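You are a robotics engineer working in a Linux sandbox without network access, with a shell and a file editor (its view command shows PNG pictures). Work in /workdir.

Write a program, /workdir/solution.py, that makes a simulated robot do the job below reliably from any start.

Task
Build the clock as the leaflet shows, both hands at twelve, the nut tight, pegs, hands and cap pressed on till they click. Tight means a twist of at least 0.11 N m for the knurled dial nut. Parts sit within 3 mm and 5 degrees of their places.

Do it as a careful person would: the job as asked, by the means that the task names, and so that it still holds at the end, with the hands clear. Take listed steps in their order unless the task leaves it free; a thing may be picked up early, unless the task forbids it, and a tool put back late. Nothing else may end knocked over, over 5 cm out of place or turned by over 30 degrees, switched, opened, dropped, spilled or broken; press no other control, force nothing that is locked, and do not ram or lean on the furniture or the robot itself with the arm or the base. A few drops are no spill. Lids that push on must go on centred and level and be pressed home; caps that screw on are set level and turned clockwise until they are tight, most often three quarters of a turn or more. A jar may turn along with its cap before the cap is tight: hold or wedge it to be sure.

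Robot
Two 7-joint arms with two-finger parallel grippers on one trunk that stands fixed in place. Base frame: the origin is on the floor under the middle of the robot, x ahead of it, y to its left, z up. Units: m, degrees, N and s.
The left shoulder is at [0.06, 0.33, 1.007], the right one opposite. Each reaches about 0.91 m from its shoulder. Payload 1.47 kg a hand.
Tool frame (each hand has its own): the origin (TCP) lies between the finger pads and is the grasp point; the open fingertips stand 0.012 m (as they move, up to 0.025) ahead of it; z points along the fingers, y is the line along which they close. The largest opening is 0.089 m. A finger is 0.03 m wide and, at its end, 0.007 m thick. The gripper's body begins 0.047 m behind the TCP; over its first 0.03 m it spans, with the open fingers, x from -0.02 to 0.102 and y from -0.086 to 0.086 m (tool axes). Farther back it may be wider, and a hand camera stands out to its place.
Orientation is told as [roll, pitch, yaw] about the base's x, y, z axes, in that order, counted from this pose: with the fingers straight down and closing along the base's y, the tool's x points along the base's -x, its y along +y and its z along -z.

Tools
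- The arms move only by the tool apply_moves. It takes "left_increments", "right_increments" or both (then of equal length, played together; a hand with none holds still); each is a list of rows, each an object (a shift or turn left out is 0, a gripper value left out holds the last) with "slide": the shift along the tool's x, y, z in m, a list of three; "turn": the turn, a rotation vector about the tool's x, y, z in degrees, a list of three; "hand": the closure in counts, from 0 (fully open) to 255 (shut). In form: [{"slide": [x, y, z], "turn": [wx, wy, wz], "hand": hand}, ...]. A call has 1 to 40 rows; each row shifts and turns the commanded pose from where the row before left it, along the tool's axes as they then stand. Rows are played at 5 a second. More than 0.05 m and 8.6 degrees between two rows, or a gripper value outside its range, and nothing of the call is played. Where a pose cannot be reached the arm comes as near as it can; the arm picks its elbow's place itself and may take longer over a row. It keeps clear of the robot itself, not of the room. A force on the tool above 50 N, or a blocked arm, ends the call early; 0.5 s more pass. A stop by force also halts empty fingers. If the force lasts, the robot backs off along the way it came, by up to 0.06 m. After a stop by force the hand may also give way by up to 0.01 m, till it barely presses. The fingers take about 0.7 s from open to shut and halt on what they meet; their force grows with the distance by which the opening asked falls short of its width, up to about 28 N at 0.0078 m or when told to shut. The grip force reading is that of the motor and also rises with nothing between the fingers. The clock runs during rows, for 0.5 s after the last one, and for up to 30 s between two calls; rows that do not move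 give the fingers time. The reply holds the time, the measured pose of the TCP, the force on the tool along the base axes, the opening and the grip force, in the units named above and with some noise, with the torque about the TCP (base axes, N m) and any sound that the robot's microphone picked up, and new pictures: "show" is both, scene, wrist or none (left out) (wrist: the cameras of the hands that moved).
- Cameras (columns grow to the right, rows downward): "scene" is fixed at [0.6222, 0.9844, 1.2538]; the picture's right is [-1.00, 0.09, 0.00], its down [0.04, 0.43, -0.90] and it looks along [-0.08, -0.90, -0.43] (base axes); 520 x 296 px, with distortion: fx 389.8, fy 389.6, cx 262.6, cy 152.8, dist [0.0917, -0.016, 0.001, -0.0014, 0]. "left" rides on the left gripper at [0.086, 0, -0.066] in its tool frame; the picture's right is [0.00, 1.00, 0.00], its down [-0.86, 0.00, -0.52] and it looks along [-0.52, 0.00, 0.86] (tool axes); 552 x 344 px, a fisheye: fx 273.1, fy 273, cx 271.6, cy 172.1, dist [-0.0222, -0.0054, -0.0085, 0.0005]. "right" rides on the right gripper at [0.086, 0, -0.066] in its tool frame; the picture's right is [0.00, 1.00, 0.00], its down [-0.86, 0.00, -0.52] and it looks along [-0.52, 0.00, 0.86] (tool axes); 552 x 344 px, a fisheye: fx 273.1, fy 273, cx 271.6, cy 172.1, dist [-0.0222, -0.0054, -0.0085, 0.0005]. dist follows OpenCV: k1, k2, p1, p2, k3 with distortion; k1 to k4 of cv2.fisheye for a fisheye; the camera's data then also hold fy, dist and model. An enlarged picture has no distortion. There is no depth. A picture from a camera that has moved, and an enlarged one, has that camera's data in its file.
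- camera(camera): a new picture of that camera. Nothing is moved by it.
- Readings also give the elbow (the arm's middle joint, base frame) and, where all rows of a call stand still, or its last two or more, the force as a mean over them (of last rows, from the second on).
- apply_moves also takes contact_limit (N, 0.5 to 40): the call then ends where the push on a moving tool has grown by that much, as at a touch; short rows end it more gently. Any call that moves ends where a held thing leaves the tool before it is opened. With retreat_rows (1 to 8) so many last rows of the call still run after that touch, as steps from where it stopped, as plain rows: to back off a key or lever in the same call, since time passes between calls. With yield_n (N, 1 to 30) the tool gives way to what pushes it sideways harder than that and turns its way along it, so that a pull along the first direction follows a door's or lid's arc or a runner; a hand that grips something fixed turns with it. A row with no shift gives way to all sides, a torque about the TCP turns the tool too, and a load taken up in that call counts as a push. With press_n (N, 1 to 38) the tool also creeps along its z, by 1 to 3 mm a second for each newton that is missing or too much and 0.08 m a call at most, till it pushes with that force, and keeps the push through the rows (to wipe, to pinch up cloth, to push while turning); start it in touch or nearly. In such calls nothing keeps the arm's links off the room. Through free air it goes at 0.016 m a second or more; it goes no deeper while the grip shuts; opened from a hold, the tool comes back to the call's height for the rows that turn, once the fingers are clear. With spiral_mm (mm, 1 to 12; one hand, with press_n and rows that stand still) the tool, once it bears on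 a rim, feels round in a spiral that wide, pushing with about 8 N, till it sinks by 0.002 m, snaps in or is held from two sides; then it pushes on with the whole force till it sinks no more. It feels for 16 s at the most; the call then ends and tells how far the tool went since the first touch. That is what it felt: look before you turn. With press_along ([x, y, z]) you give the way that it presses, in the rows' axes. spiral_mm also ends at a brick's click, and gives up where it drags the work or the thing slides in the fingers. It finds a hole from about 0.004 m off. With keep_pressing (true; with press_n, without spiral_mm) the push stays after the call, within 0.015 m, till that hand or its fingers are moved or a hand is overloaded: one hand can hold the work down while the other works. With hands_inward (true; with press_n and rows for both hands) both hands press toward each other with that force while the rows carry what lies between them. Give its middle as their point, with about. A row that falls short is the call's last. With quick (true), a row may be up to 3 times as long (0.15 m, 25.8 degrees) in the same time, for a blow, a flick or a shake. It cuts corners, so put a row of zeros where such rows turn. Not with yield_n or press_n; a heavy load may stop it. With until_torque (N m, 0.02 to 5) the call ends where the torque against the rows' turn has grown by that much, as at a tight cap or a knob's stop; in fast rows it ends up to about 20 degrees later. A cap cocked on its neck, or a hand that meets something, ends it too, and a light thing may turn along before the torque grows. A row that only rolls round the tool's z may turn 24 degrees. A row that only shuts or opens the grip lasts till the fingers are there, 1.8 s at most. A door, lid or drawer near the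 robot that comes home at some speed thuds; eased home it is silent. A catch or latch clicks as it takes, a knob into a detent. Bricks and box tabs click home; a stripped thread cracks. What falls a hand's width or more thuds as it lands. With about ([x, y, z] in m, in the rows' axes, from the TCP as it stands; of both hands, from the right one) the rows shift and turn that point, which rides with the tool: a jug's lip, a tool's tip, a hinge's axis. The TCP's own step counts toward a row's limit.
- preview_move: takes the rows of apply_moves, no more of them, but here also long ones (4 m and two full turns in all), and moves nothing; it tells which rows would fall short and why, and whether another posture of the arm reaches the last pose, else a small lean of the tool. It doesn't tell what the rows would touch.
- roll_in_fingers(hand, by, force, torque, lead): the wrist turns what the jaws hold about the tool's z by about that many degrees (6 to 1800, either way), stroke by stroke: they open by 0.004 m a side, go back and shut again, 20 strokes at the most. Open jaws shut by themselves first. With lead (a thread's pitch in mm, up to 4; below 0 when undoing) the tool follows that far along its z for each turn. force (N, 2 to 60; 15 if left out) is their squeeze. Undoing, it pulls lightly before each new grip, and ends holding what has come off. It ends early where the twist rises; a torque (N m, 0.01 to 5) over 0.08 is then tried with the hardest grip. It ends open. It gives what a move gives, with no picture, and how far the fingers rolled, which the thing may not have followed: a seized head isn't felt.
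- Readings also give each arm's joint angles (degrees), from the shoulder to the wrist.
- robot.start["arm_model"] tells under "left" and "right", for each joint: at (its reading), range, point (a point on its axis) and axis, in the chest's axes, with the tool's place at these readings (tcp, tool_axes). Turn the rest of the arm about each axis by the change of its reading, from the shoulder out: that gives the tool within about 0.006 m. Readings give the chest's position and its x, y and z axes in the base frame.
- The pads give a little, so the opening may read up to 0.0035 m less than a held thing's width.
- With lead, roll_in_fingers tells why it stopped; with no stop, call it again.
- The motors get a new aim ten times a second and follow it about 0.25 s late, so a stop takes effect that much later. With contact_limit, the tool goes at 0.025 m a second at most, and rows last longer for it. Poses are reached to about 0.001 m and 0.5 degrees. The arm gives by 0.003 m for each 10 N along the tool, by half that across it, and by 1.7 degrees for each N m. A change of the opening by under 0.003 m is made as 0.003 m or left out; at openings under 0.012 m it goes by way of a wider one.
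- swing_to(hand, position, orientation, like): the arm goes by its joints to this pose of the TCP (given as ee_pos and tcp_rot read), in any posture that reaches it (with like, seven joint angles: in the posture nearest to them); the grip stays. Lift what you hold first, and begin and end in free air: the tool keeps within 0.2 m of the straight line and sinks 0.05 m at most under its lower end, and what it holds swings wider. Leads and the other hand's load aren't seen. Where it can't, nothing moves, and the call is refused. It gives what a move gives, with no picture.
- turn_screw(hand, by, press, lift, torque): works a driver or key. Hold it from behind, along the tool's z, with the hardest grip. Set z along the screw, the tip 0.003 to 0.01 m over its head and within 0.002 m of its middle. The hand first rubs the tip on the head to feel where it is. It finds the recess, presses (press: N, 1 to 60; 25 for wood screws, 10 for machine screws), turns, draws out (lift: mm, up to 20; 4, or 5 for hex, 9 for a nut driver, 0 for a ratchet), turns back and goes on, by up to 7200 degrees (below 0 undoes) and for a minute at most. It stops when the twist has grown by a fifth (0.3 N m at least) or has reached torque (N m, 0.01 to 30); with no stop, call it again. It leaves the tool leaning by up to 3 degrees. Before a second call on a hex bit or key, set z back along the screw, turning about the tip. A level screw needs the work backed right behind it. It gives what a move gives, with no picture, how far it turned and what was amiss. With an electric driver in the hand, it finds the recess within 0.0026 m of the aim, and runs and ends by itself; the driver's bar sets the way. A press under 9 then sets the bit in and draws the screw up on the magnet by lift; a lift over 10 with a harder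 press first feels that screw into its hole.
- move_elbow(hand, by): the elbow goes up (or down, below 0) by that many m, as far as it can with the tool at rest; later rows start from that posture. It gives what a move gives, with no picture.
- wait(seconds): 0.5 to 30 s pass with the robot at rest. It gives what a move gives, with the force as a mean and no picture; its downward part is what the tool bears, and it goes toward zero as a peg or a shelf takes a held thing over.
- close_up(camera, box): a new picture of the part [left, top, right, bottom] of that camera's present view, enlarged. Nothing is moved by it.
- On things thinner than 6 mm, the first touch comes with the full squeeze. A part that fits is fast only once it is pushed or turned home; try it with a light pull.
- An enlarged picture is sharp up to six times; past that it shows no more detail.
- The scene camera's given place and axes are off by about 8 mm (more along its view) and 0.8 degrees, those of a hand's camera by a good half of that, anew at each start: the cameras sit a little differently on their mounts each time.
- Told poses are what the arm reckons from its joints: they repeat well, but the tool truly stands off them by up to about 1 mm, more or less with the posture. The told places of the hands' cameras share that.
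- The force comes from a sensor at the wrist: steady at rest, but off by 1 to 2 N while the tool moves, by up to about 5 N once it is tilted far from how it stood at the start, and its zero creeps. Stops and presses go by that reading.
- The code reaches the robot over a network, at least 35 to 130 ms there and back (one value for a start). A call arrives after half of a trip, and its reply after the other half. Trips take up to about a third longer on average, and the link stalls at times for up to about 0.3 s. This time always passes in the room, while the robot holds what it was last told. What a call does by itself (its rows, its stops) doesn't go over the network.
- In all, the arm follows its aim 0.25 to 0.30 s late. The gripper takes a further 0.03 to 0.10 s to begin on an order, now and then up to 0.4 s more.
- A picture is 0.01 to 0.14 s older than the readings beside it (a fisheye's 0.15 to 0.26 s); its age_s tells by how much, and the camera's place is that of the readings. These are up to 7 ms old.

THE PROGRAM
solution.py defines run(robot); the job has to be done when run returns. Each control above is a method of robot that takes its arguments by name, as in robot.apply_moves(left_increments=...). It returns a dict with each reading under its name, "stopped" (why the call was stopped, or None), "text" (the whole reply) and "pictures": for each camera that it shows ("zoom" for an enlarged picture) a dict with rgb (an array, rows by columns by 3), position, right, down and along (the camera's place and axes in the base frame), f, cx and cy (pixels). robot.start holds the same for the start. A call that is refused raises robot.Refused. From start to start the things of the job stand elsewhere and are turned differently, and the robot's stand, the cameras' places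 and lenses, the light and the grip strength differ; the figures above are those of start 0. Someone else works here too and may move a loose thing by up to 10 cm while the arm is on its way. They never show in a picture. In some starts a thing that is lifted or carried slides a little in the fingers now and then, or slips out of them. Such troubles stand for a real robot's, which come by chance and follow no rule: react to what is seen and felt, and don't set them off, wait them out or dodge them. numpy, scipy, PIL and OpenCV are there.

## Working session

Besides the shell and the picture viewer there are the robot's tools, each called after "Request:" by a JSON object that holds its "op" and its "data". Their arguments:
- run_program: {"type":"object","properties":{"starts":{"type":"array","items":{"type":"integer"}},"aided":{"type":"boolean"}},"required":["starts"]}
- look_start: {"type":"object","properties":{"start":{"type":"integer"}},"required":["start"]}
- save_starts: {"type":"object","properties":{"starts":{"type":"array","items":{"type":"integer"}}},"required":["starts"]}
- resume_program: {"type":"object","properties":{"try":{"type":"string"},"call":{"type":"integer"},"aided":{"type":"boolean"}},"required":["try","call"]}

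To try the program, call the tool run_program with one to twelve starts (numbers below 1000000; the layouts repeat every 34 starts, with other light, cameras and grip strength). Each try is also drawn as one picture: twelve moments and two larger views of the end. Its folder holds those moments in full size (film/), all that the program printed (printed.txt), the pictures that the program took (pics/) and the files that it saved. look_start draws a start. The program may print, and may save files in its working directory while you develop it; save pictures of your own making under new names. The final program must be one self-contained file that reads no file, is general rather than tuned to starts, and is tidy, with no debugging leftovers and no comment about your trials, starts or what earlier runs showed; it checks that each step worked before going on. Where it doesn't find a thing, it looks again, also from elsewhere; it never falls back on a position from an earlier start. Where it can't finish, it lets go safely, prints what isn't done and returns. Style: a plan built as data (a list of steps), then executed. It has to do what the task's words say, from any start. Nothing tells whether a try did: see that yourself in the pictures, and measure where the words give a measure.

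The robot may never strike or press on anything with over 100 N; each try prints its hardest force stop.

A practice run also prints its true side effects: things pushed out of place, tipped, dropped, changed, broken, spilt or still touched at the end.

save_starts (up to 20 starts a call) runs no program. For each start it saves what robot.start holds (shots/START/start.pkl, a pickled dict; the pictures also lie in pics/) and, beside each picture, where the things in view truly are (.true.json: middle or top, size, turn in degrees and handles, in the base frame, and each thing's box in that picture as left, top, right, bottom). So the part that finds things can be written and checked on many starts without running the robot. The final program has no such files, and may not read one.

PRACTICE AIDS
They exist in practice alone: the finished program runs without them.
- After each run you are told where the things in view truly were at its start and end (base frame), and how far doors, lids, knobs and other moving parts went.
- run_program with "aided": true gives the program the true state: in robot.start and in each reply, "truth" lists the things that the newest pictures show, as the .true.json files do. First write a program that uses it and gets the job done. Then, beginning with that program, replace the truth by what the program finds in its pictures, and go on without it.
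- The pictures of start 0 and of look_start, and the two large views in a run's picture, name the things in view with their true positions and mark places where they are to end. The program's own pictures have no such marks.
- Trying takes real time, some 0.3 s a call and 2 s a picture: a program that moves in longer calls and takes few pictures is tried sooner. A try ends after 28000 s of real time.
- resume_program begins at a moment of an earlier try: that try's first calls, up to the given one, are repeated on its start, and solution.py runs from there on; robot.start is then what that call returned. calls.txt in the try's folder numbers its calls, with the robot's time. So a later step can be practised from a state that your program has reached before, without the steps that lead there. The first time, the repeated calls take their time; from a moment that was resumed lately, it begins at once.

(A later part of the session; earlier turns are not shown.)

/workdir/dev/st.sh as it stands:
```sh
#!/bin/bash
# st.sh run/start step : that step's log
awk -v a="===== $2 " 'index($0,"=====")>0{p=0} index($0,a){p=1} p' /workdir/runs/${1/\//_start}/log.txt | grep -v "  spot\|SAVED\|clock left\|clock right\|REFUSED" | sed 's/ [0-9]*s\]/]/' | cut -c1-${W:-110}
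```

Request:
{"op": "run_program", "data": {"starts": [172,173,174,175,176,177,178,179,180,181,182,183]}}

```text
start 172: the program ran to its end; ended at 2603 s after 1815 calls; force stops 0; side effects: none; picture: runs/066_start172/film.png
truly, at the start (base frame, m): clock case middle [0.649, 0.151, 0.761], turned -83.0 degrees; clock movement middle [0.489, 0.358, 0.778], turned -85.0 degrees; printed clock dial middle [0.629, 0.455, 0.788], turned -85.0 degrees; rubber washer middle [0.469, 0.45, 0.76], turned -85.0 degrees; brass washer middle [0.462, 0.527, 0.76], turned -85.0 degrees; teal hour peg middle [0.572, -0.168, 0.756], turned 84.0 degrees; teal hour peg middle [0.54, -0.227, 0.756], turned 20.0 degrees; orange hour peg middle [0.605, -0.151, 0.763], turned -83.0 degrees; teal hour peg middle [0.581, -0.026, 0.756], turned -44.0 degrees; teal hour peg middle [0.481, 0.007, 0.75], turned 163.0 degrees; orange hour peg middle [0.649, -0.007, 0.757], turned -26.0 degrees; teal hour peg middle [0.593, -0.089, 0.756], turned -31.0 degrees; teal hour peg middle [0.62, -0.23, 0.756], turned -21.0 degrees; orange hour peg middle [0.668, -0.223, 0.756], turned -29.0 degrees; teal hour peg middle [0.655, -0.093, 0.763], turned -83.0 degrees; teal hour peg middle [0.645, -0.152, 0.756], turned -14.0 degrees
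truly, at the end (base frame, m): clock case middle [0.643, 0.151, 0.761], turned -83.0 degrees; clock movement middle [0.629, 0.149, 0.779], turned -84.0 degrees; printed clock dial middle [0.623, 0.148, 0.771], turned -83.0 degrees; rubber washer middle [0.623, 0.148, 0.768], turned -89.0 degrees; brass washer middle [0.622, 0.149, 0.774], turned -121.0 degrees; teal hour peg middle [0.562, 0.175, 0.772], turned -27.0 degrees; teal hour peg middle [0.57, 0.109, 0.772], turned -33.0 degrees; orange hour peg middle [0.689, 0.157, 0.772], turned -64.0 degrees; teal hour peg middle [0.584, 0.202, 0.772], turned 15.0 degrees; teal hour peg middle [0.676, 0.188, 0.772], turned -6.0 degrees; orange hour peg middle [0.615, 0.214, 0.772], turned -46.0 degrees; teal hour peg middle [0.649, 0.209, 0.772], turned 1.0 degrees; teal hour peg middle [0.684, 0.123, 0.772], turned -30.0 degrees; orange hour peg middle [0.631, 0.083, 0.772], turned -20.0 degrees; teal hour peg middle [0.663, 0.096, 0.772], turned -69.0 degrees; teal hour peg middle [0.597, 0.088, 0.772], turned -15.0 degrees
  trouble: the orange peg has moved
built

start 173: the program ran to its end; ended at 2309 s after 1628 calls; force stops 0; side effects: none; picture: runs/066_start173/film.png
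truly, at the start (base frame, m): clock case middle [0.73, -0.094, 0.766], turned -98.0 degrees; clock movement middle [0.661, 0.161, 0.782], turned -92.0 degrees; printed clock dial middle [0.801, 0.232, 0.791], turned -92.0 degrees; rubber washer middle [0.653, 0.247, 0.765], turned -92.0 degrees; brass washer middle [0.656, 0.318, 0.765], turned -92.0 degrees; teal hour peg middle [0.553, -0.354, 0.768], turned -95.0 degrees; teal hour peg middle [0.56, -0.417, 0.761], turned -159.0 degrees; orange hour peg middle [0.605, -0.359, 0.768], turned -95.0 degrees; teal hour peg middle [0.638, -0.258, 0.761], turned 49.0 degrees; teal hour peg middle [0.597, -0.236, 0.762], turned -43.0 degrees; orange hour peg middle [0.687, -0.273, 0.761], turned 9.0 degrees; teal hour peg middle [0.609, -0.311, 0.768], turned -95.0 degrees; teal hour peg middle [0.628, -0.393, 0.761], turned -58.0 degrees; orange hour peg middle [0.698, -0.435, 0.761], turned 22.0 degrees; teal hour peg middle [0.661, -0.316, 0.768], turned -95.0 degrees; teal hour peg middle [0.657, -0.364, 0.768], turned -95.0 degrees
truly, at the end (base frame, m): clock case middle [0.719, -0.093, 0.766], turned -98.0 degrees; clock movement middle [0.707, -0.091, 0.783], turned -99.0 degrees; printed clock dial middle [0.701, -0.09, 0.775], turned -98.0 degrees; rubber washer middle [0.702, -0.09, 0.772], turned -117.0 degrees; brass washer middle [0.7, -0.09, 0.778], turned -122.0 degrees; teal hour peg middle [0.758, -0.067, 0.776], turned -79.0 degrees; teal hour peg middle [0.679, -0.033, 0.776], turned -39.0 degrees; orange hour peg middle [0.693, -0.15, 0.776], turned -79.0 degrees; teal hour peg middle [0.645, -0.113, 0.776], turned -34.0 degrees; teal hour peg middle [0.739, -0.042, 0.776], turned -108.0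 degrees; orange hour peg middle [0.641, -0.081, 0.776], turned -133.0 degrees; teal hour peg middle [0.664, -0.138, 0.776], turned -79.0 degrees; teal hour peg middle [0.653, -0.052, 0.776], turned -40.0 degrees; orange hour peg middle [0.762, -0.099, 0.776], turned -20.0 degrees; teal hour peg middle [0.724, -0.147, 0.776], turned -81.0 degrees; teal hour peg middle [0.749, -0.128, 0.776], turned -76.0 degrees
  trouble: the orange peg has moved
built

start 174: the program ran to its end; ended at 2864 s after 1965 calls; force stops 0; side effects: none; picture: runs/066_start174/film.png
truly, at the start (base frame, m): clock case middle [0.75, -0.085, 0.765], turned -95.0 degrees; clock movement middle [0.644, 0.166, 0.782], turned -90.0 degrees; printed clock dial middle [0.788, 0.247, 0.791], turned -90.0 degrees; rubber washer middle [0.632, 0.256, 0.764], turned -90.0 degrees; brass washer middle [0.632, 0.331, 0.764], turned -90.0 degrees; teal hour peg middle [0.582, -0.357, 0.768], turned -95.0 degrees; teal hour peg middle [0.582, -0.384, 0.761], turned -22.0 degrees; orange hour peg middle [0.632, -0.337, 0.761], turned -74.0 degrees; teal hour peg middle [0.631, -0.209, 0.755], turned 9.0 degrees; teal hour peg middle [0.573, -0.188, 0.755], turned -51.0 degrees; orange hour peg middle [0.677, -0.259, 0.761], turned -33.0 degrees; teal hour peg middle [0.665, -0.285, 0.761], turned -39.0 degrees; teal hour peg middle [0.609, -0.399, 0.761], turned -73.0 degrees; orange hour peg middle [0.681, -0.431, 0.761], turned 10.0 degrees; teal hour peg middle [0.718, -0.302, 0.761], turned -105.0 degrees; teal hour peg middle [0.691, -0.366, 0.768], turned -95.0 degrees
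truly, at the end (base frame, m): clock case middle [0.742, -0.082, 0.765], turned -98.0 degrees; clock movement middle [0.729, -0.08, 0.783], turned -98.0 degrees; printed clock dial middle [0.722, -0.08, 0.775], turned -98.0 degrees; rubber washer middle [0.722, -0.079, 0.772], turned -107.0 degrees; brass washer middle [0.722, -0.079, 0.778], turned -122.0 degrees; teal hour peg middle [0.746, -0.139, 0.776], turned -80.0 degrees; teal hour peg middle [0.762, -0.029, 0.776], turned -39.0 degrees; orange hour peg middle [0.732, -0.016, 0.776], turned -20.0 degrees; teal hour peg middle [0.663, -0.103, 0.776], turned -57.0 degrees; teal hour peg middle [0.782, -0.056, 0.776], turned 71.0 degrees; orange hour peg middle [0.659, -0.07, 0.776], turned -2.0 degrees; teal hour peg middle [0.673, -0.04, 0.776], turned -43.0 degrees; teal hour peg middle [0.699, -0.02, 0.776], turned -55.0 degrees; orange hour peg middle [0.786, -0.089, 0.776], turned -44.0 degrees; teal hour peg middle [0.683, -0.13, 0.776], turned -51.0 degrees; teal hour peg middle [0.773, -0.119, 0.776], turned -82.0 degrees
  trouble: something is in the way of the orange peg
built

start 175: the program ran to its end; ended at 2284 s after 1627 calls; force stops 0; side effects: none; picture: runs/066_start175/film.png
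truly, at the start (base frame, m): clock case middle [0.66, -0.092, 0.76], turned -91.0 degrees; clock movement middle [0.58, 0.184, 0.777], turned -90.0 degrees; printed clock dial middle [0.723, 0.264, 0.786], turned -90.0 degrees; rubber washer middle [0.569, 0.274, 0.759], turned -90.0 degrees; brass washer middle [0.568, 0.348, 0.759], turned -90.0 degrees; teal hour peg middle [0.481, -0.321, 0.75], turned 129.0 degrees; teal hour peg middle [0.552, -0.377, 0.763], turned -91.0 degrees; orange hour peg middle [0.608, -0.329, 0.763], turned -91.0 degrees; teal hour peg middle [0.61, -0.23, 0.763], turned -91.0 degrees; teal hour peg middle [0.547, -0.196, 0.757], turned -69.0 degrees; orange hour peg middle [0.665, -0.231, 0.763], turned -91.0 degrees; teal hour peg middle [0.609, -0.279, 0.763], turned -91.0 degrees; teal hour peg middle [0.582, -0.37, 0.756], turned -159.0 degrees; orange hour peg middle [0.633, -0.36, 0.756], turned 19.0 degrees; teal hour peg middle [0.642, -0.29, 0.756], turned -35.0 degrees; teal hour peg middle [0.662, -0.33, 0.763], turned -91.0 degrees
truly, at the end (base frame, m): clock case middle [0.654, -0.092, 0.76], turned -91.0 degrees; clock movement middle [0.64, -0.092, 0.778], turned -92.0 degrees; printed clock dial middle [0.634, -0.092, 0.77], turned -91.0 degrees; rubber washer middle [0.635, -0.092, 0.767], turned -118.0 degrees; brass washer middle [0.634, -0.092, 0.773], turned -150.0 degrees; teal hour peg middle [0.69, -0.061, 0.771], turned -45.0 degrees; teal hour peg middle [0.668, -0.038, 0.771], turned -57.0 degrees; orange hour peg middle [0.633, -0.155, 0.771], turned -75.0 degrees; teal hour peg middle [0.665, -0.148, 0.771], turned -86.0 degrees; teal hour peg middle [0.579, -0.123, 0.771], turned -119.0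 degrees; orange hour peg middle [0.636, -0.029, 0.771], turned -73.0 degrees; teal hour peg middle [0.58, -0.059, 0.771], turned -68.0 degrees; teal hour peg middle [0.604, -0.036, 0.771], turned -35.0 degrees; orange hour peg middle [0.698, -0.093, 0.771], turned -11.0 degrees; teal hour peg middle [0.602, -0.146, 0.771], turned -24.0 degrees; teal hour peg middle [0.689, -0.125, 0.771], turned -77.0 degrees
built

start 176: the program ran to its end; ended at 2324 s after 1669 calls; force stops 0; side effects: none; picture: runs/066_start176/film.png
truly, at the start (base frame, m): clock case middle [0.746, -0.048, 0.753], turned -86.0 degrees; clock movement middle [0.625, 0.205, 0.77], turned -87.0 degrees; printed clock dial middle [0.77, 0.296, 0.78], turned -87.0 degrees; rubber washer middle [0.609, 0.298, 0.752], turned -87.0 degrees; brass washer middle [0.605, 0.375, 0.752], turned -87.0 degrees; teal hour peg middle [0.61, -0.365, 0.748], turned 67.0 degrees; teal hour peg middle [0.635, -0.436, 0.748], turned -47.0 degrees; orange hour peg middle [0.661, -0.34, 0.756], turned -78.0 degrees; teal hour peg middle [0.639, -0.239, 0.756], turned -78.0 degrees; teal hour peg middle [0.575, -0.224, 0.749], turned -23.0 degrees; orange hour peg middle [0.686, -0.208, 0.748], turned -54.0 degrees; teal hour peg middle [0.67, -0.29, 0.748], turned 0.0 degrees; teal hour peg middle [0.658, -0.389, 0.748], turned -57.0 degrees; orange hour peg middle [0.745, -0.391, 0.748], turned -112.0 degrees; teal hour peg middle [0.733, -0.279, 0.748], turned 32.0 degrees; teal hour peg middle [0.717, -0.328, 0.756], turned -78.0 degrees
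truly, at the end (base frame, m): clock case middle [0.741, -0.045, 0.753], turned -88.0 degrees; clock movement middle [0.727, -0.046, 0.772], turned -88.0 degrees; printed clock dial middle [0.72, -0.046, 0.763], turned -88.0 degrees; rubber washer middle [0.721, -0.046, 0.76], turned -116.0 degrees; brass washer middle [0.72, -0.046, 0.766], turned -122.0 degrees; teal hour peg middle [0.752, 0.013, 0.764], turned -10.0 degrees; teal hour peg middle [0.663, -0.015, 0.764], turned -17.0 degrees; orange hour peg middle [0.787, -0.044, 0.764], turned -58.0 degrees; teal hour peg middle [0.756, -0.102, 0.764], turned -72.0 degrees; teal hour peg middle [0.777, -0.011, 0.764], turned -149.0 degrees; orange hour peg middle [0.723, -0.112, 0.764], turned -25.0 degrees; teal hour peg middle [0.665, -0.081, 0.765], turned -23.0 degrees; teal hour peg middle [0.686, 0.01, 0.764], turned -15.0 degrees; orange hour peg middle [0.719, 0.02, 0.765], turned -40.0 degrees; teal hour peg middle [0.69, -0.104, 0.764], turned -24.0 degrees; teal hour peg middle [0.779, -0.077, 0.764], turned -61.0 degrees
  trouble: the cap has moved
built

start 177: the program ran to its end; ended at 4658 s after 3424 calls; force stops 0; side effects: none; picture: runs/066_start177/film.png
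truly, at the start (base frame, m): clock case middle [0.673, 0.002, 0.746], turned -87.0 degrees; clock movement middle [0.574, 0.254, 0.762], turned -90.0 degrees; printed clock dial middle [0.708, 0.328, 0.77], turned -90.0 degrees; rubber washer middle [0.564, 0.338, 0.745], turned -90.0 degrees; brass washer middle [0.564, 0.407, 0.745], turned -90.0 degrees; teal hour peg middle [0.55, -0.251, 0.749], turned -91.0 degrees; teal hour peg middle [0.529, -0.318, 0.742], turned -140.0 degrees; orange hour peg middle [0.601, -0.252, 0.749], turned -91.0 degrees; teal hour peg middle [0.572, -0.106, 0.737], turned -158.0 degrees; teal hour peg middle [0.504, -0.099, 0.737], turned -5.0 degrees; orange hour peg middle [0.652, -0.106, 0.737], turned -147.0 degrees; teal hour peg middle [0.603, -0.206, 0.749], turned -91.0 degrees; teal hour peg middle [0.6, -0.298, 0.749], turned -91.0 degrees; orange hour peg middle [0.651, -0.3, 0.749], turned -91.0 degrees; teal hour peg middle [0.653, -0.207, 0.749], turned -91.0 degrees; teal hour peg middle [0.636, -0.272, 0.742], turned -133.0 degrees
truly, at the end (base frame, m): clock case middle [0.666, 0.001, 0.746], turned -87.0 degrees; clock movement middle [0.654, 0.001, 0.763], turned -87.0 degrees; printed clock dial middle [0.648, 0.0, 0.756], turned -87.0 degrees; rubber washer middle [0.649, 0.001, 0.753], turned -120.0 degrees; brass washer middle [0.648, 0.0, 0.758], turned -139.0 degrees; teal hour peg middle [0.681, -0.049, 0.756], turned -76.0 degrees; teal hour peg middle [0.616, 0.05, 0.756], turned -22.0 degrees; orange hour peg middle [0.589, -0.003, 0.756], turned -69.0 degrees; teal hour peg middle [0.675, 0.053, 0.757], turned -9.0 degrees; teal hour peg middle [0.698, 0.033, 0.756], turned -26.0 degrees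; orange hour peg middle [0.708, 0.004, 0.756], turned -94.0 degrees; teal hour peg middle [0.622, -0.053, 0.757], turned -75.0 degrees; teal hour peg middle [0.596, 0.027, 0.756], turned -58.0 degrees; orange hour peg middle [0.652, -0.059, 0.756], turned -75.0 degrees; teal hour peg middle [0.701, -0.026, 0.756], turned -77.0 degrees; teal hour peg middle [0.599, -0.032, 0.756], turned -18.0 degrees
  trouble: the case is not found
  trouble: the case is not found
  trouble: the case is not found
  trouble: the case is not found
  trouble: the case is not found
  trouble: the movement has moved
  trouble: stopped in row 4 (right hand): the held thing left the tool; the commanded pose is now the measured one
  trouble: no cap is found
  trouble: no cap is found
  trouble: no cap is found
  trouble: no cap is found
  trouble: no cap is found
  trouble: no cap is found
  trouble: no cap is found
  trouble: no cap is found
  trouble: no cap is found
  trouble: no cap is found
  trouble: no cap is found
  trouble: no cap is found
FAILED 22 press the cap on

start 178: the program ran to its end; ended at 2964 s after 2025 calls; force stops 0; side effects: none; picture: runs/066_start178/film.png
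truly, at the start (base frame, m): clock case middle [0.691, -0.024, 0.759], turned -87.0 degrees; clock movement middle [0.595, 0.258, 0.775], turned -92.0 degrees; printed clock dial middle [0.737, 0.33, 0.784], turned -92.0 degrees; rubber washer middle [0.587, 0.345, 0.758], turned -92.0 degrees; brass washer middle [0.59, 0.418, 0.758], turned -92.0 degrees; teal hour peg middle [0.567, -0.264, 0.755], turned -55.0 degrees; teal hour peg middle [0.568, -0.361, 0.755], turned 87.0 degrees; orange hour peg middle [0.638, -0.294, 0.755], turned 78.0 degrees; teal hour peg middle [0.65, -0.155, 0.755], turned -48.0 degrees; teal hour peg middle [0.568, -0.15, 0.755], turned 144.0 degrees; orange hour peg middle [0.698, -0.124, 0.754], turned 101.0 degrees; teal hour peg middle [0.636, -0.222, 0.762], turned -92.0 degrees; teal hour peg middle [0.624, -0.347, 0.755], turned -16.0 degrees; orange hour peg middle [0.687, -0.361, 0.755], turned 12.0 degrees; teal hour peg middle [0.73, -0.206, 0.755], turned -8.0 degrees; teal hour peg middle [0.68, -0.257, 0.755], turned -62.0 degrees
truly, at the end (base frame, m): clock case middle [0.763, -0.025, 0.759], turned -81.0 degrees; clock movement middle [0.75, -0.027, 0.777], turned -81.0 degrees; printed clock dial middle [0.744, -0.028, 0.769], turned -81.0 degrees; rubber washer middle [0.745, -0.028, 0.766], turned -119.0 degrees; brass washer middle [0.744, -0.028, 0.772], turned 91.0 degrees; teal hour peg middle [0.705, 0.02, 0.77], turned -32.0 degrees; teal hour peg middle [0.766, 0.03, 0.77], turned 136.0 degrees; orange hour peg middle [0.683, -0.038, 0.77], turned -37.0 degrees; teal hour peg middle [0.697, -0.067, 0.769], turned 170.0 degrees; teal hour peg middle [0.792, 0.011, 0.77], turned 21.0 degrees; orange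 hour peg middle [0.806, -0.018, 0.77], turned -102.0 degrees; teal hour peg middle [0.802, -0.05, 0.77], turned -79.0 degrees; teal hour peg middle [0.723, -0.086, 0.769], turned -17.0 degrees; orange hour peg middle [0.755, -0.089, 0.77], turned -16.0 degrees; teal hour peg middle [0.784, -0.076, 0.77], turned -37.0 degrees; teal hour peg middle [0.686, -0.006, 0.769], turned 0.0 degrees
  trouble: the case is not where it was
  trouble: stopped (right hand): the held thing left the tool; the commanded pose is now the measured one
  trouble: stopped (right hand): the held thing left the tool; the commanded pose is now the measured one
built

start 179: the program ran to its end; ended at 2533 s after 1723 calls; force stops 0; side effects: none; picture: runs/066_start179/film.png
truly, at the start (base frame, m): clock case middle [0.687, -0.003, 0.747], turned -91.0 degrees; clock movement middle [0.542, 0.236, 0.763], turned -93.0 degrees; printed clock dial middle [0.687, 0.309, 0.772], turned -93.0 degrees; rubber washer middle [0.535, 0.325, 0.746], turned -93.0 degrees; brass washer middle [0.538, 0.399, 0.746], turned -93.0 degrees; teal hour peg middle [0.53, -0.299, 0.742], turned -34.0 degrees; teal hour peg middle [0.549, -0.332, 0.749], turned -91.0 degrees; orange hour peg middle [0.604, -0.284, 0.749], turned -91.0 degrees; teal hour peg middle [0.586, -0.131, 0.736], turned 73.0 degrees; teal hour peg middle [0.532, -0.111, 0.736], turned -10.0 degrees; orange hour peg middle [0.648, -0.131, 0.736], turned 146.0 degrees; teal hour peg middle [0.61, -0.247, 0.742], turned -98.0 degrees; teal hour peg middle [0.591, -0.31, 0.742], turned 154.0 degrees; orange hour peg middle [0.657, -0.333, 0.749], turned -91.0 degrees; teal hour peg middle [0.67, -0.215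, 0.742], turned -160.0 degrees; teal hour peg middle [0.658, -0.284, 0.749], turned -91.0 degrees
truly, at the end (base frame, m): clock case middle [0.68, -0.003, 0.747], turned -93.0 degrees; clock movement middle [0.667, -0.002, 0.765], turned -93.0 degrees; printed clock dial middle [0.661, -0.002, 0.757], turned -93.0 degrees; rubber washer middle [0.661, -0.001, 0.754], turned -124.0 degrees; brass washer middle [0.661, -0.002, 0.759], turned -129.0 degrees; teal hour peg middle [0.609, 0.033, 0.757], turned -130.0 degrees; teal hour peg middle [0.696, 0.051, 0.757], turned -56.0 degrees; orange hour peg middle [0.599, 0.002, 0.757], turned -72.0 degrees; teal hour peg middle [0.627, -0.054, 0.758], turned -35.0 degrees; teal hour peg middle [0.717, 0.027, 0.757], turned 165.0 degrees; orange hour peg middle [0.724, -0.005, 0.757], turned -39.0 degrees; teal hour peg middle [0.633, 0.054, 0.758], turned -13.0 degrees; teal hour peg middle [0.605, -0.03, 0.757], turned 44.0 degrees; orange hour peg middle [0.665, 0.061, 0.757], turned -60.0 degrees; teal hour peg middle [0.69, -0.058, 0.757], turned -42.0 degrees; teal hour peg middle [0.714, -0.036, 0.757], turned -75.0 degrees
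  trouble: the fingers hold more than the orange peg
built

start 180: the program ran to its end; ended at 3092 s after 2131 calls; force stops 0; side effects: none; picture: runs/066_start180/film.png
truly, at the start (base frame, m): clock case middle [0.746, -0.105, 0.756], turned -89.0 degrees; clock movement middle [0.618, 0.176, 0.772], turned -82.0 degrees; printed clock dial middle [0.745, 0.272, 0.781], turned -82.0 degrees; rubber washer middle [0.595, 0.26, 0.755], turned -82.0 degrees; brass washer middle [0.585, 0.332, 0.755], turned -82.0 degrees; teal hour peg middle [0.605, -0.337, 0.752], turned -8.0 degrees; teal hour peg middle [0.61, -0.378, 0.751], turned 22.0 degrees; orange hour peg middle [0.663, -0.331, 0.751], turned -51.0 degrees; teal hour peg middle [0.685, -0.247, 0.758], turned -88.0 degrees; teal hour peg middle [0.61, -0.256, 0.751], turned -29.0 degrees; orange hour peg middle [0.727, -0.226, 0.751], turned 35.0 degrees; teal hour peg middle [0.663, -0.274, 0.751], turned 29.0 degrees; teal hour peg middle [0.655, -0.422, 0.751], turned -81.0 degrees; orange hour peg middle [0.729, -0.385, 0.751], turned -22.0 degrees; teal hour peg middle [0.71, -0.296, 0.751], turned -85.0 degrees; teal hour peg middle [0.756, -0.322, 0.751], turned -81.0 degrees
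truly, at the end (base frame, m): clock case middle [0.739, -0.103, 0.756], turned -90.0 degrees; clock movement middle [0.726, -0.103, 0.773], turned -91.0 degrees; printed clock dial middle [0.72, -0.103, 0.765], turned -90.0 degrees; rubber washer middle [0.721, -0.103, 0.762], turned -105.0 degrees; brass washer middle [0.719, -0.103, 0.768], turned -110.0 degrees; teal hour peg middle [0.666, -0.072, 0.766], turned -22.0 degrees; teal hour peg middle [0.751, -0.049, 0.766], turned -83.0 degrees; orange hour peg middle [0.72, -0.165, 0.766], turned -26.0 degrees; teal hour peg middle [0.774, -0.134, 0.766], turned -83.0 degrees; teal hour peg middle [0.773, -0.072, 0.766], turned -67.0 degrees; orange hour peg middle [0.658, -0.103, 0.766], turned -25.0 degrees; teal hour peg middle [0.667, -0.134, 0.766], turned -48.0 degrees; teal hour peg middle [0.689, -0.05, 0.766], turned 115.0 degrees; orange hour peg middle [0.782, -0.103, 0.766], turned -19.0 degrees; teal hour peg middle [0.689, -0.157, 0.766], turned -25.0 degrees; teal hour peg middle [0.751, -0.156, 0.766], turned -24.0 degrees
  trouble: the orange peg has not clicked
  trouble: the teal peg is not in the fingers
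  trouble: stopped in row 3 (right hand): the held thing left the tool; the commanded pose is now the measured one
  trouble: stopped (right hand): the held thing left the tool; the commanded pose is now the measured one
  trouble: the fingers hold more than the teal peg
built

start 181: the program ran to its end; ended at 2375 s after 1647 calls; force stops 0; side effects: none; picture: runs/066_start181/film.png
truly, at the start (base frame, m): clock case middle [0.701, 0.008, 0.754], turned -87.0 degrees; clock movement middle [0.563, 0.239, 0.771], turned -85.0 degrees; printed clock dial middle [0.704, 0.333, 0.781], turned -85.0 degrees; rubber washer middle [0.544, 0.331, 0.753], turned -85.0 degrees; brass washer middle [0.538, 0.407, 0.753], turned -85.0 degrees; teal hour peg middle [0.541, -0.273, 0.75], turned 146.0 degrees; teal hour peg middle [0.567, -0.334, 0.757], turned -87.0 degrees; orange hour peg middle [0.621, -0.28, 0.757], turned -87.0 degrees; teal hour peg middle [0.599, -0.121, 0.743], turned 114.0 degrees; teal hour peg middle [0.488, -0.191, 0.743], turned 68.0 degrees; orange hour peg middle [0.651, -0.156, 0.75], turned 35.0 degrees; teal hour peg middle [0.616, -0.215, 0.75], turned 15.0 degrees; teal hour peg middle [0.604, -0.336, 0.75], turned -100.0 degrees; orange hour peg middle [0.727, -0.344, 0.75], turned 14.0 degrees; teal hour peg middle [0.675, -0.226, 0.757], turned -87.0 degrees; teal hour peg middle [0.654, -0.296, 0.75], turned -2.0 degrees
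truly, at the end (base frame, m): clock case middle [0.696, 0.008, 0.754], turned -88.0 degrees; clock movement middle [0.682, 0.007, 0.773], turned -88.0 degrees; printed clock dial middle [0.675, 0.007, 0.764], turned -88.0 degrees; rubber washer middle [0.676, 0.006, 0.761], turned -119.0 degrees; brass washer middle [0.675, 0.007, 0.767], turned -128.0 degrees; teal hour peg middle [0.732, 0.042, 0.765], turned -23.0 degrees; teal hour peg middle [0.71, -0.049, 0.765], turned -63.0 degrees; orange hour peg middle [0.678, -0.058, 0.766], turned -71.0 degrees; teal hour peg middle [0.641, 0.063, 0.765], turned 168.0 degrees; teal hour peg middle [0.62, -0.027, 0.765], turned -156.0 degrees; orange hour peg middle [0.674, 0.073, 0.765], turned -98.0 degrees; teal hour peg middle [0.707, 0.065, 0.765], turned 5.0 degrees; teal hour peg middle [0.645, -0.05, 0.765], turned -65.0 degrees; orange hour peg middle [0.742, 0.009, 0.765], turned -31.0 degrees; teal hour peg middle [0.734, -0.024, 0.765], turned -73.0 degrees; teal hour peg middle [0.618, 0.039, 0.765], turned -29.0 degrees
  trouble: the orange peg has moved
built

start 182: the program ran to its end; ended at 2495 s after 1698 calls; force stops 0; side effects: none; picture: runs/066_start182/film.png
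truly, at the start (base frame, m): clock case middle [0.672, -0.043, 0.748], turned -96.0 degrees; clock movement middle [0.582, 0.201, 0.764], turned -88.0 degrees; printed clock dial middle [0.716, 0.281, 0.772], turned -88.0 degrees; rubber washer middle [0.569, 0.286, 0.747], turned -88.0 degrees; brass washer middle [0.566, 0.357, 0.747], turned -88.0 degrees; teal hour peg middle [0.547, -0.309, 0.75], turned -90.0 degrees; teal hour peg middle [0.516, -0.339, 0.748], turned -81.0 degrees; orange hour peg middle [0.575, -0.295, 0.743], turned -130.0 degrees; teal hour peg middle [0.576, -0.165, 0.738], turned -1.0 degrees; teal hour peg middle [0.535, -0.221, 0.743], turned 174.0 degrees; orange hour peg middle [0.652, -0.214, 0.75], turned -90.0 degrees; teal hour peg middle [0.579, -0.237, 0.743], turned -154.0 degrees; teal hour peg middle [0.579, -0.339, 0.743], turned -71.0 degrees; orange hour peg middle [0.651, -0.356, 0.75], turned -90.0 degrees; teal hour peg middle [0.651, -0.262, 0.75], turned -90.0 degrees; teal hour peg middle [0.651, -0.309, 0.75], turned -90.0 degrees
truly, at the end (base frame, m): clock case middle [0.666, -0.043, 0.748], turned -95.0 degrees; clock movement middle [0.653, -0.042, 0.765], turned -96.0 degrees; printed clock dial middle [0.647, -0.042, 0.757], turned -95.0 degrees; rubber washer middle [0.648, -0.041, 0.754], turned -113.0 degrees; brass washer middle [0.647, -0.041, 0.76], turned -124.0 degrees; teal hour peg middle [0.673, -0.097, 0.758], turned -73.0 degrees; teal hour peg middle [0.623, 0.014, 0.758], turned -38.0 degrees; orange hour peg middle [0.642, -0.102, 0.758], turned -24.0 degrees; teal hour peg middle [0.613, -0.091, 0.758], turned -53.0 degrees; teal hour peg middle [0.598, -0.006, 0.758], turned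 -32.0 degrees; orange hour peg middle [0.654, 0.019, 0.758], turned -73.0 degrees; teal hour peg middle [0.593, -0.067, 0.758], turned -23.0 degrees; teal hour peg middle [0.683, 0.008, 0.758], turned 155.0 degrees; orange hour peg middle [0.708, -0.047, 0.758], turned -60.0 degrees; teal hour peg middle [0.697, -0.077, 0.758], turned -76.0 degrees; teal hour peg middle [0.703, -0.016, 0.758], turned -65.0 degrees
  trouble: the teal peg has moved
built

start 183: the program ran to its end; ended at 2715 s after 1988 calls; force stops 0; side effects: none; picture: runs/066_start183/film.png
truly, at the start (base frame, m): clock case middle [0.674, -0.027, 0.751], turned -88.0 degrees; clock movement middle [0.5, 0.211, 0.767], turned -84.0 degrees; printed clock dial middle [0.631, 0.303, 0.776], turned -84.0 degrees; rubber washer middle [0.48, 0.297, 0.75], turned -84.0 degrees; brass washer middle [0.473, 0.369, 0.75], turned -84.0 degrees; teal hour peg middle [0.54, -0.342, 0.748], turned 16.0 degrees; teal hour peg middle [0.586, -0.405, 0.747], turned 21.0 degrees; orange hour peg middle [0.596, -0.33, 0.747], turned -72.0 degrees; teal hour peg middle [0.587, -0.161, 0.741], turned -102.0 degrees; teal hour peg middle [0.537, -0.174, 0.741], turned 33.0 degrees; orange hour peg middle [0.646, -0.196, 0.747], turned -10.0 degrees; teal hour peg middle [0.603, -0.254, 0.747], turned 71.0 degrees; teal hour peg middle [0.615, -0.386, 0.747], turned -16.0 degrees; orange hour peg middle [0.681, -0.358, 0.754], turned -82.0 degrees; teal hour peg middle [0.699, -0.281, 0.747], turned 115.0 degrees; teal hour peg middle [0.686, -0.332, 0.747], turned 31.0 degrees
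truly, at the end (base frame, m): clock case middle [0.663, -0.027, 0.751], turned -88.0 degrees; clock movement middle [0.65, -0.027, 0.769], turned -88.0 degrees; printed clock dial middle [0.644, -0.028, 0.761], turned -88.0 degrees; rubber washer middle [0.645, -0.027, 0.758], turned -68.0 degrees; brass washer middle [0.643, -0.027, 0.764], turned -74.0 degrees; teal hour peg middle [0.673, 0.028, 0.762], turned -168.0 degrees; teal hour peg middle [0.592, -0.06, 0.762], turned 0.0 degrees; orange hour peg middle [0.647, -0.089, 0.761], turned -33.0 degrees; teal hour peg middle [0.611, 0.025, 0.761], turned -172.0 degrees; teal hour peg middle [0.697, 0.006, 0.761], turned 165.0 degrees; orange hour peg middle [0.706, -0.025, 0.762], turned -49.0 degrees; teal hour peg middle [0.589, 0.001, 0.762], turned 0.0 degrees; teal hour peg middle [0.615, -0.082, 0.761], turned -44.0 degrees; orange hour peg middle [0.582, -0.03, 0.761], turned 23.0 degrees; teal hour peg middle [0.699, -0.056, 0.762], turned -68.0 degrees; teal hour peg middle [0.677, -0.08, 0.761], turned -66.0 degrees
  trouble: the orange peg has moved
  trouble: stopped in row 1 (right hand): the held thing left the tool; the commanded pose is now the measured one
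  trouble: stopped in row 8 (right hand): the held thing left the tool; the commanded pose is now the measured one
  trouble: stopped (right hand): the held thing left the tool; the commanded pose is now the measured one
built
```

```bash
cd /workdir; dev/st.sh 066/177 0 | cut -c1-200 | head -60; dev/st.sh 066/177 22 | cut -c1-200 | head -70; ls runs/066_start177 | head -20
```

```text
[0] ===== 0 find the case cpu 0
[17] TROUBLE the case is not found
[36] TROUBLE the case is not found
[55] TROUBLE the case is not found
[74] TROUBLE the case is not found
[93] TROUBLE the case is not found
[130] calibrated left ([656.0, -0.5, 730.9], [0.0, 0.0, 3.4]) 0.0009887337089233051
[157] calibrated right ([654.7, 0.1, 731.7], [0.0, 0.0, 3.4]) 0.0009806987076744792
[1709] ===== 22 press the cap on cpu 78
[1712]   cap hole -0.00
[1726]   cap hole -0.01
[1740]   cap hole 0.01
[1754]   cap hole 0.13
[1773]   cap hole 0.09
[1773]   cap hole 0.18
[1776]   cap hole 0.05
[1776]   cap hole 0.06
[1817]   cap hole -0.11
[1817]   cap hole 0.15
[1828]   cap hole -0.03
[1828]   cap hole 0.07
[1852] TROUBLE no cap is found
[1860] sits ([-0.4, -0.1, 8.4], [0.0, -0.0, 0.0]) 0.8 -8.6
[1863]   cap hole -0.00
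[1866]   cap hole 0.00
[1880]   cap hole -0.00
[1897]   cap hole 0.14
[1913]   cap hole 0.06
[1913]   cap hole 0.05
[1916]   cap hole 0.12
[1916]   cap hole 0.15
[1957]   cap hole -0.10
[1957]   cap hole 0.11
[1965]   cap hole -0.02
[1965]   cap hole 0.09
[1992] TROUBLE no cap is found
[2000] sits ([-0.7, -0.2, 4.9], [0.0, -0.0, 0.1]) 0.83 -8.3
[2003]   cap hole 0.00
[2006]   cap hole -0.00
[2020]   cap hole 0.01
[2037]   cap hole 0.10
[2053]   cap hole 0.06
[2053]   cap hole 0.05
[2056]   cap hole 0.08
[2056]   cap hole 0.19
[2097]   cap hole -0.11
[2097]   cap hole -0.03
[2105]   cap hole -0.01
[2105]   cap hole 0.06
[2132] TROUBLE no cap is found
[2140] sits ([-0.5, 0.0, 4.9], [0.0, -0.0, 0.0]) 0.8 -7.8
[2143]   cap hole 0.00
[2146]   cap hole -0.17
[2160]   cap hole -0.00
[2177]   cap hole -0.17
[2193]   cap hole 0.14
[2193]   cap hole 0.04
[2196]   cap hole 0.11
[2237]   cap hole -0.09
[2237]   cap hole 0.13
[2245]   cap hole -0.07
[2245]   cap hole 0.06
[2272] TROUBLE no cap is found
[2280] sits ([-0.9, 0.0, 4.9], [0.0, -0.0, -0.0]) 0.81 -7.9
[2283]   cap hole -0.01
[2286]   cap hole 0.01
[2300]   cap hole -0.00
[2317]   cap hole 0.13
[2344]   cap hole 0.04
[2344]   cap hole 0.09
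[2347]   cap hole 0.06
[2347]   cap hole 0.16
[2388]   cap hole -0.13
[2388]   cap hole 0.03
[2396]   cap hole 0.20
[2396]   cap hole 0.09
[2423] TROUBLE no cap is found
[2431] sits ([-0.5, -0.1, 4.9], [0.0, -0.0, 0.1]) 0.81 -7.9
calls.pkl
calls.txt
d0161_over.jpg
d0164_over.jpg
d0178_inspect.jpg
d0184_close.jpg
d0204_dial.jpg
d0211_over.jpg
d0222_inspect.jpg
d0225_close.jpg
d0235_clock.jpg
d0236_sits.jpg
d0241_dial.jpg
d0256_inspect.jpg
d0261_close.jpg
d0284_inspect.jpg
d0287_close.jpg
d0299_hand.jpg
d0314_clock.jpg
d0315_sits.jpg
```

View /workdir/runs/066_start177/film.png

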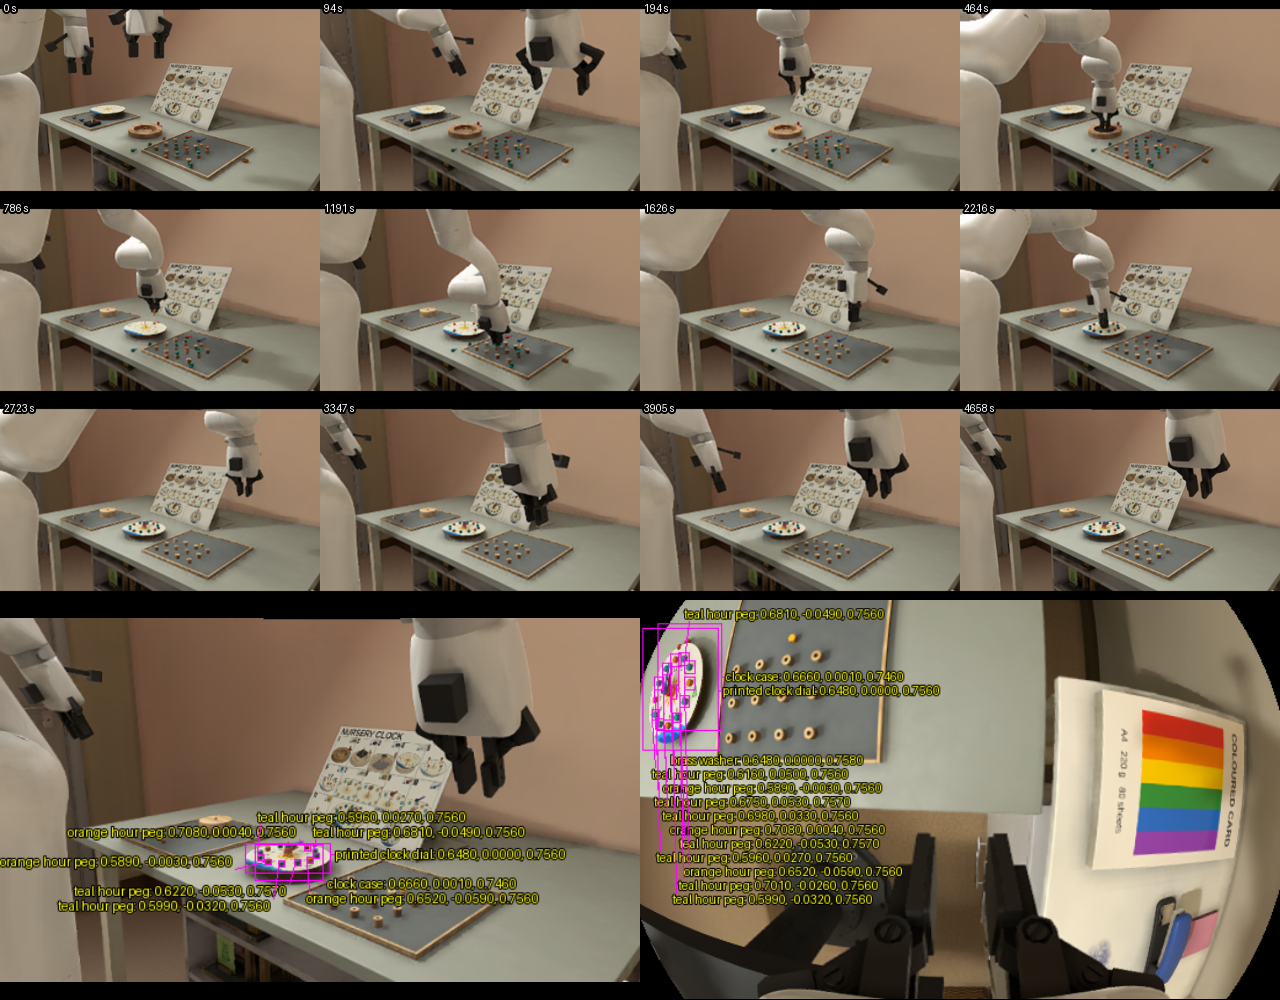

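```bash
cd /workdir; cat dev/st.sh; grep -n "" runs/066_start177/log.txt | sed -n '/===== 22/,/TROUBLE/p' | cut -c1-160 | head -50; sed -n 140,153p src/c_parts.py; sed -n 238,426p src/c_parts.py
```

```text
#!/bin/bash
# st.sh run/start step : that step's log
awk -v a="===== $2 " 'index($0,"=====")>0{p=0} index($0,a){p=1} p' /workdir/runs/${1/\//_start}/log.txt | grep -v "  spot\|SAVED\|clock left\|clock right\|REFUSED" | sed 's/ [0-9]*s\]/]/' | cut -c1-${W:-110}
530:[1709 2410s] ===== 22 press the cap on cpu 78
531:[1709 2410s] SAVED 22 call 1709
532:[1712 2415s]   cap hole -0.00
533:[1712 2415s]   spot cap [688.3, -255.3, 731.7] 1.0 13.6
534:[1726 2431s]   cap hole -0.01
535:[1726 2431s]   spot cap [682.2, -252.0, 743.3] 0.85 17.4
536:[1740 2446s]   cap hole 0.01
537:[1740 2446s]   spot cap [686.9, -256.1, 731.7] 1.0 12.6
538:[1754 2462s]   cap hole 0.13
539:[1754 2462s]   spot cap [683.3, -252.4, 743.3] 0.56 10.9
540:[1773 2487s]   cap hole 0.09
541:[1773 2487s]   cap hole 0.18
542:[1773 2487s]   spot cap [643.8, 5.7, 757.8] 0.27 9.1
543:[1773 2487s]   spot cap [636.6, -11.7, 763.7] 0.25 7.3
544:[1776 2491s]   cap hole 0.05
545:[1776 2491s]   cap hole 0.06
546:[1776 2491s]   spot cap [652.7, 12.8, 763.7] 0.38 6.9
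547:[1776 2491s]   spot cap [648.2, -7.0, 763.7] 0.26 4.9
548:[1817 2550s]   cap hole -0.11
549:[1817 2550s]   cap hole 0.15
550:[1817 2550s]   spot cap [967.2, 83.3, 736.8] 0.6 9.3
551:[1817 2550s]   spot cap [948.4, 73.0, 730.9] 0.22 7.6
552:[1828 2566s]   cap hole -0.03
553:[1828 2566s]   cap hole 0.07
554:[1828 2566s]   spot cap [654.2, -9.3, 764.5] 0.33 6.5
555:[1828 2566s]   spot cap [636.4, -7.8, 764.5] 0.26 6.7
556:[1852 2599s] TROUBLE no cap is found

    def sightings(self, views, middle, half, rests, tries, has_floor=lambda pose, rest: True):
        """The poses at which the part may lie about a point of the table, each with its quality, the best first."""
        guesses = [guess for rest in rests for guess in self.guesses(views[-1], middle + rest * self.mm * UP, half)
                   if has_floor(guess, rest) and self.may_rest(views[-1], guess, rest)]
        groups = []
        for guess in sorted(guesses, key=lambda guess: -self.likeness(views, guess)):
            group = next((group for group in groups if apart(group[0].p, guess.p) < 0.011), None)
            groups.append([guess]) if group is None else group.append(guess)
        merit = lambda fit: fit[1] * self.likeness(views, fit[0])
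        return sorted((max((self.fit_at_rest(views, guess) for guess in group[:tries]), key=merit)
                       for group in groups[:12]), key=merit, reverse=True)


        return max(light[1:3].min() - light[0], 0) * seen[:3].all() + blue[3:].mean()


class RoundPart(Part):
    radius, height, contrast = 0.0, 0.0, 0.25

    @property
    def pieces(self):
        return [cylinder(self.radius, 0, self.height)]

    @property
    def width(self):
        return 2 * self.radius

    def guesses(self, view, floor, half):
        chart = self.chart(view, floor, self.height / 2, half)
        spots = round_spots(chart, self.field(view), (self.radius - 2) * self.mm,
                            (self.radius + 2.5) * self.mm, self.contrast)
        return [Pose(spot - self.height / 2 * self.mm * UP) for spot in spots]

    def centred(self, view, spot, floor, height, axis):
        """The pose with its z along the axis whose middle is so high, on the line of sight to the spot."""
        middle = view.on_plane(view.pixels(spot), floor + height * self.mm * UP)
        return Pose(middle - self.height / 2 * self.mm * axis, axes_about(axis, UP))

    def tint_on_top(self, view, pose, colour):
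        return np.median(sample(view.tint(colour), view.pixels(pose(self.mm * circle(0.6 * self.radius, self.height)))))

    def overturned(self, pose):
        return pose @ Pose(self.height * self.mm * UP, spin([1, 0, 0], 180))

    def on_its_side(self, view, spot, floor, headings=range(-90, 90, 15)):
        return [self.centred(view, spot, floor, self.radius, level(heading)) for heading in headings]


class Brass(RoundPart):
    def field(self, view):
        return view.warmth

    def convinces(self, views, pose):
        """The hour hand's hub is as round and as warm, but red."""
        return super().convinces(views, pose) and self.tint_on_top(views[-1], pose, "red") < 0.3


class Washer(RoundPart):
    side, rests = "left", (PIN_TOP, TRAY_FLOOR, 0.0)


class RubberWasher(Washer):
    """Its outline merges with its shadow, so its height is told by whether the pin shows in its hole."""

    name, radius, height, soft = "rubber washer", 12.0, 1.8, True
    contrast, plain = 0.12, 15.0

    def field(self, view):
        return -view.light

    def may_rest(self, view, pose, rest):
        pin = np.median(sample(view.tint("wood", ("grey",)), view.pixels(pose(self.mm * circle(1.5, 4)))))
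        log('  pin %.2f' % pin)
        return rest > PIN_TOP or (rest == PIN_TOP) == (pin > 0.4)


class BrassWasher(Brass, Washer):
    name, radius, height, plain = "brass washer", 9.9, 1.6, 28.0


class Stub(RoundPart):
    """A part that is thick enough to lie on its side."""

    colour = "yellow"

    def guesses(self, view, floor, half):
        spots = blobs(self.chart(view, floor, self.radius, half), view.tint(self.colour), 3 * MM, 0.3, 0.012)[:4]
        return super().guesses(view, floor, half) + [
            pose for spot in spots for pose in self.on_its_side(view, spot, floor)]


class Nut(Brass, Stub):
    name, radius, height, plain = "nut", 9.6, 7.9, 27.0


class Cap(Stub):
    name, radius, height = "cap", 6.0, 9.0

    def tipping(self, pose):
        return 76 if pose.R[2, 2] < -0.7 else super().tipping(pose)

    def fit_at_rest(self, views, pose):
        """It stands on its top if its hole shows."""
        pose, quality = super().fit_at_rest(views, pose)
        middle, around = (sample(views[-1].light, views[-1].pixels(pose(self.mm * points))) for points in (
            block((-1.2, 0, 1.2), (-1.2, 0, 1.2), (self.height,)), circle(4, self.height)))
        log('  cap hole %.2f' % (np.median(around) - np.sort(middle)[1]))
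        if len(views) > 1 and is_upright(pose) and np.sort(middle)[1] < np.median(around) - 0.2:
            pose = self.overturned(pose)
        return pose, quality


class Peg(RoundPart):
    """Its origin is under the head, and its z runs from the stem to the head."""

    radius, height, stem, stem_width, socket = 6.0, 9.5, 12.0, 4.7, 14.0
    pieces = [turned_part((6, 0), (6, 8.6), (5.1, 9.5)), turned_part((1.3, -12), (2.35, -10.9), (2.35, 0))]

    def __init__(self, mm, colour):
        self.mm, self.colour, self.name = mm, colour, colour + " peg"

    def tipping(self, pose):
        return 0 if is_lying(pose) else 60

    def layers(self, view, pose):
        return [(self.field(view), self.pieces[:1] if is_upright(pose) else self.pieces)]

    def convinces(self, views, pose):
        """The cap has no stem, and a hand's blade is longer than one."""
        axis = pose(block((0,), (0,), (4, -9.5, -19, -27)) * self.mm)
        head, stem, *beyond = np.median([sample(self.field(view), view.pixels(axis)) for view in views], axis=0)
        return super().convinces(views, pose) and (is_upright(pose) or stem > 0.4 * head > min(beyond))

    def guesses(self, view, floor, half):
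        found = []
        for spot in blobs(self.chart(view, floor, self.radius, half), self.field(view), 3 * MM, 0.3, 0.008)[:10]:
            found += self.on_its_side(view, spot, floor, range(0, 360, 15)) + [
                self.centred(view, spot, floor, self.socket + self.height / 2, UP),
                self.centred(view, spot, floor, self.height / 2, -UP)]
        return found


class Crown(Part):
    """A peg's head or the cap as the hand that holds it sees it: the side is pale, the upper edge is plain."""

    def __init__(self, part):
        self.mm, self.colour, edge = part.mm, part.colour, part.height - 0.9
        self.pieces = [cylinder(part.radius, edge - 0.1, edge), cylinder(part.radius, 0, edge)]

    def layers(self, view, pose):
        tint = view.tint(self.colour, ("grey", "blue"))
        return [(self.field(view), self.pieces[:1]), (np.minimum(tint, 0.4), self.pieces[1:])]


class Gleam(Part):
    """A brass part as it looks from straight above, where it mirrors the light."""

    def __init__(self, part):
        self.mm, self.pieces = part.mm, part.pieces

    def field(self, view):
        return view.light


class Hand(RoundPart):
    """Its origin is under the hub, and its x runs along the blade."""

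    blade, keyed, plain, spared = None, True, 45.0, block(range(12, 31, 3), (0,), (2,))

    @property
    def pieces(self):
        return [cylinder(self.radius, 0, self.height), self.blade]

    def fit(self, views, pose, spread):
        """The blade may have swung about the round hub."""
        swung = [pose @ Pose(R=spin(UP, angle)) for angle in range(-45, 46, 3)]
        return super().fit(views, max(swung, key=lambda each: self.likeness(views, each)), spread)

    def guesses(self, view, floor, half):
        """It lies flat, either way up, or on edge on the hub's rim and the blade's tip."""
        field, length, found = self.field(view), self.blade[:, 0].max(), []
        along, dip = np.linspace(12, length - 8, 6), spin([0, 1, 0], np.degrees(np.arcsin(self.radius / length)))
        lies = [Pose()] + [Pose(self.radius * UP, dip @ spin([1, 0, 0], roll)) @ Pose(-self.height / 2 * UP)
                           for roll in (-90, 90)]
        spots = blobs(self.chart(view, floor, self.height / 2, half), field, 4 * MM, 0.25, 0.012)[:6]
        for spot, lie in product(spots, lies):
            probes = [(field, lie(circle(self.radius - 2, self.height / 2, 8)), 1),
                      (field, lie(block(along, (0,), (1,))), 1),
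                      (field, block(along[2:], (-8, 8), (1,)), -1), (field, circle(self.radius + 4, 3, 8)[1:], -1)]
            pose, score = best_heading(view, spot + MM * block((-3, 0, 3), (-3, 0, 3), (0,)), probes, self.mm)
            pose = pose @ Pose(lie.p * self.mm, lie.R)
            if score > 0.7:
                found += [pose] if is_lying(pose) else [pose, self.overturned(pose)]
        return found


class HourHand(Hand):
    name, colour, radius, height, blade = "hour hand", "red", 7.9, 7.0, blade(3.8, 5, 25, 33.3, 2.4)


class MinuteHand(Hand):
    name, colour, radius, height, blade = "minute hand", "blue", 6.75, 6.3, blade(2.9, 5, 43, 51, 1.5)
```

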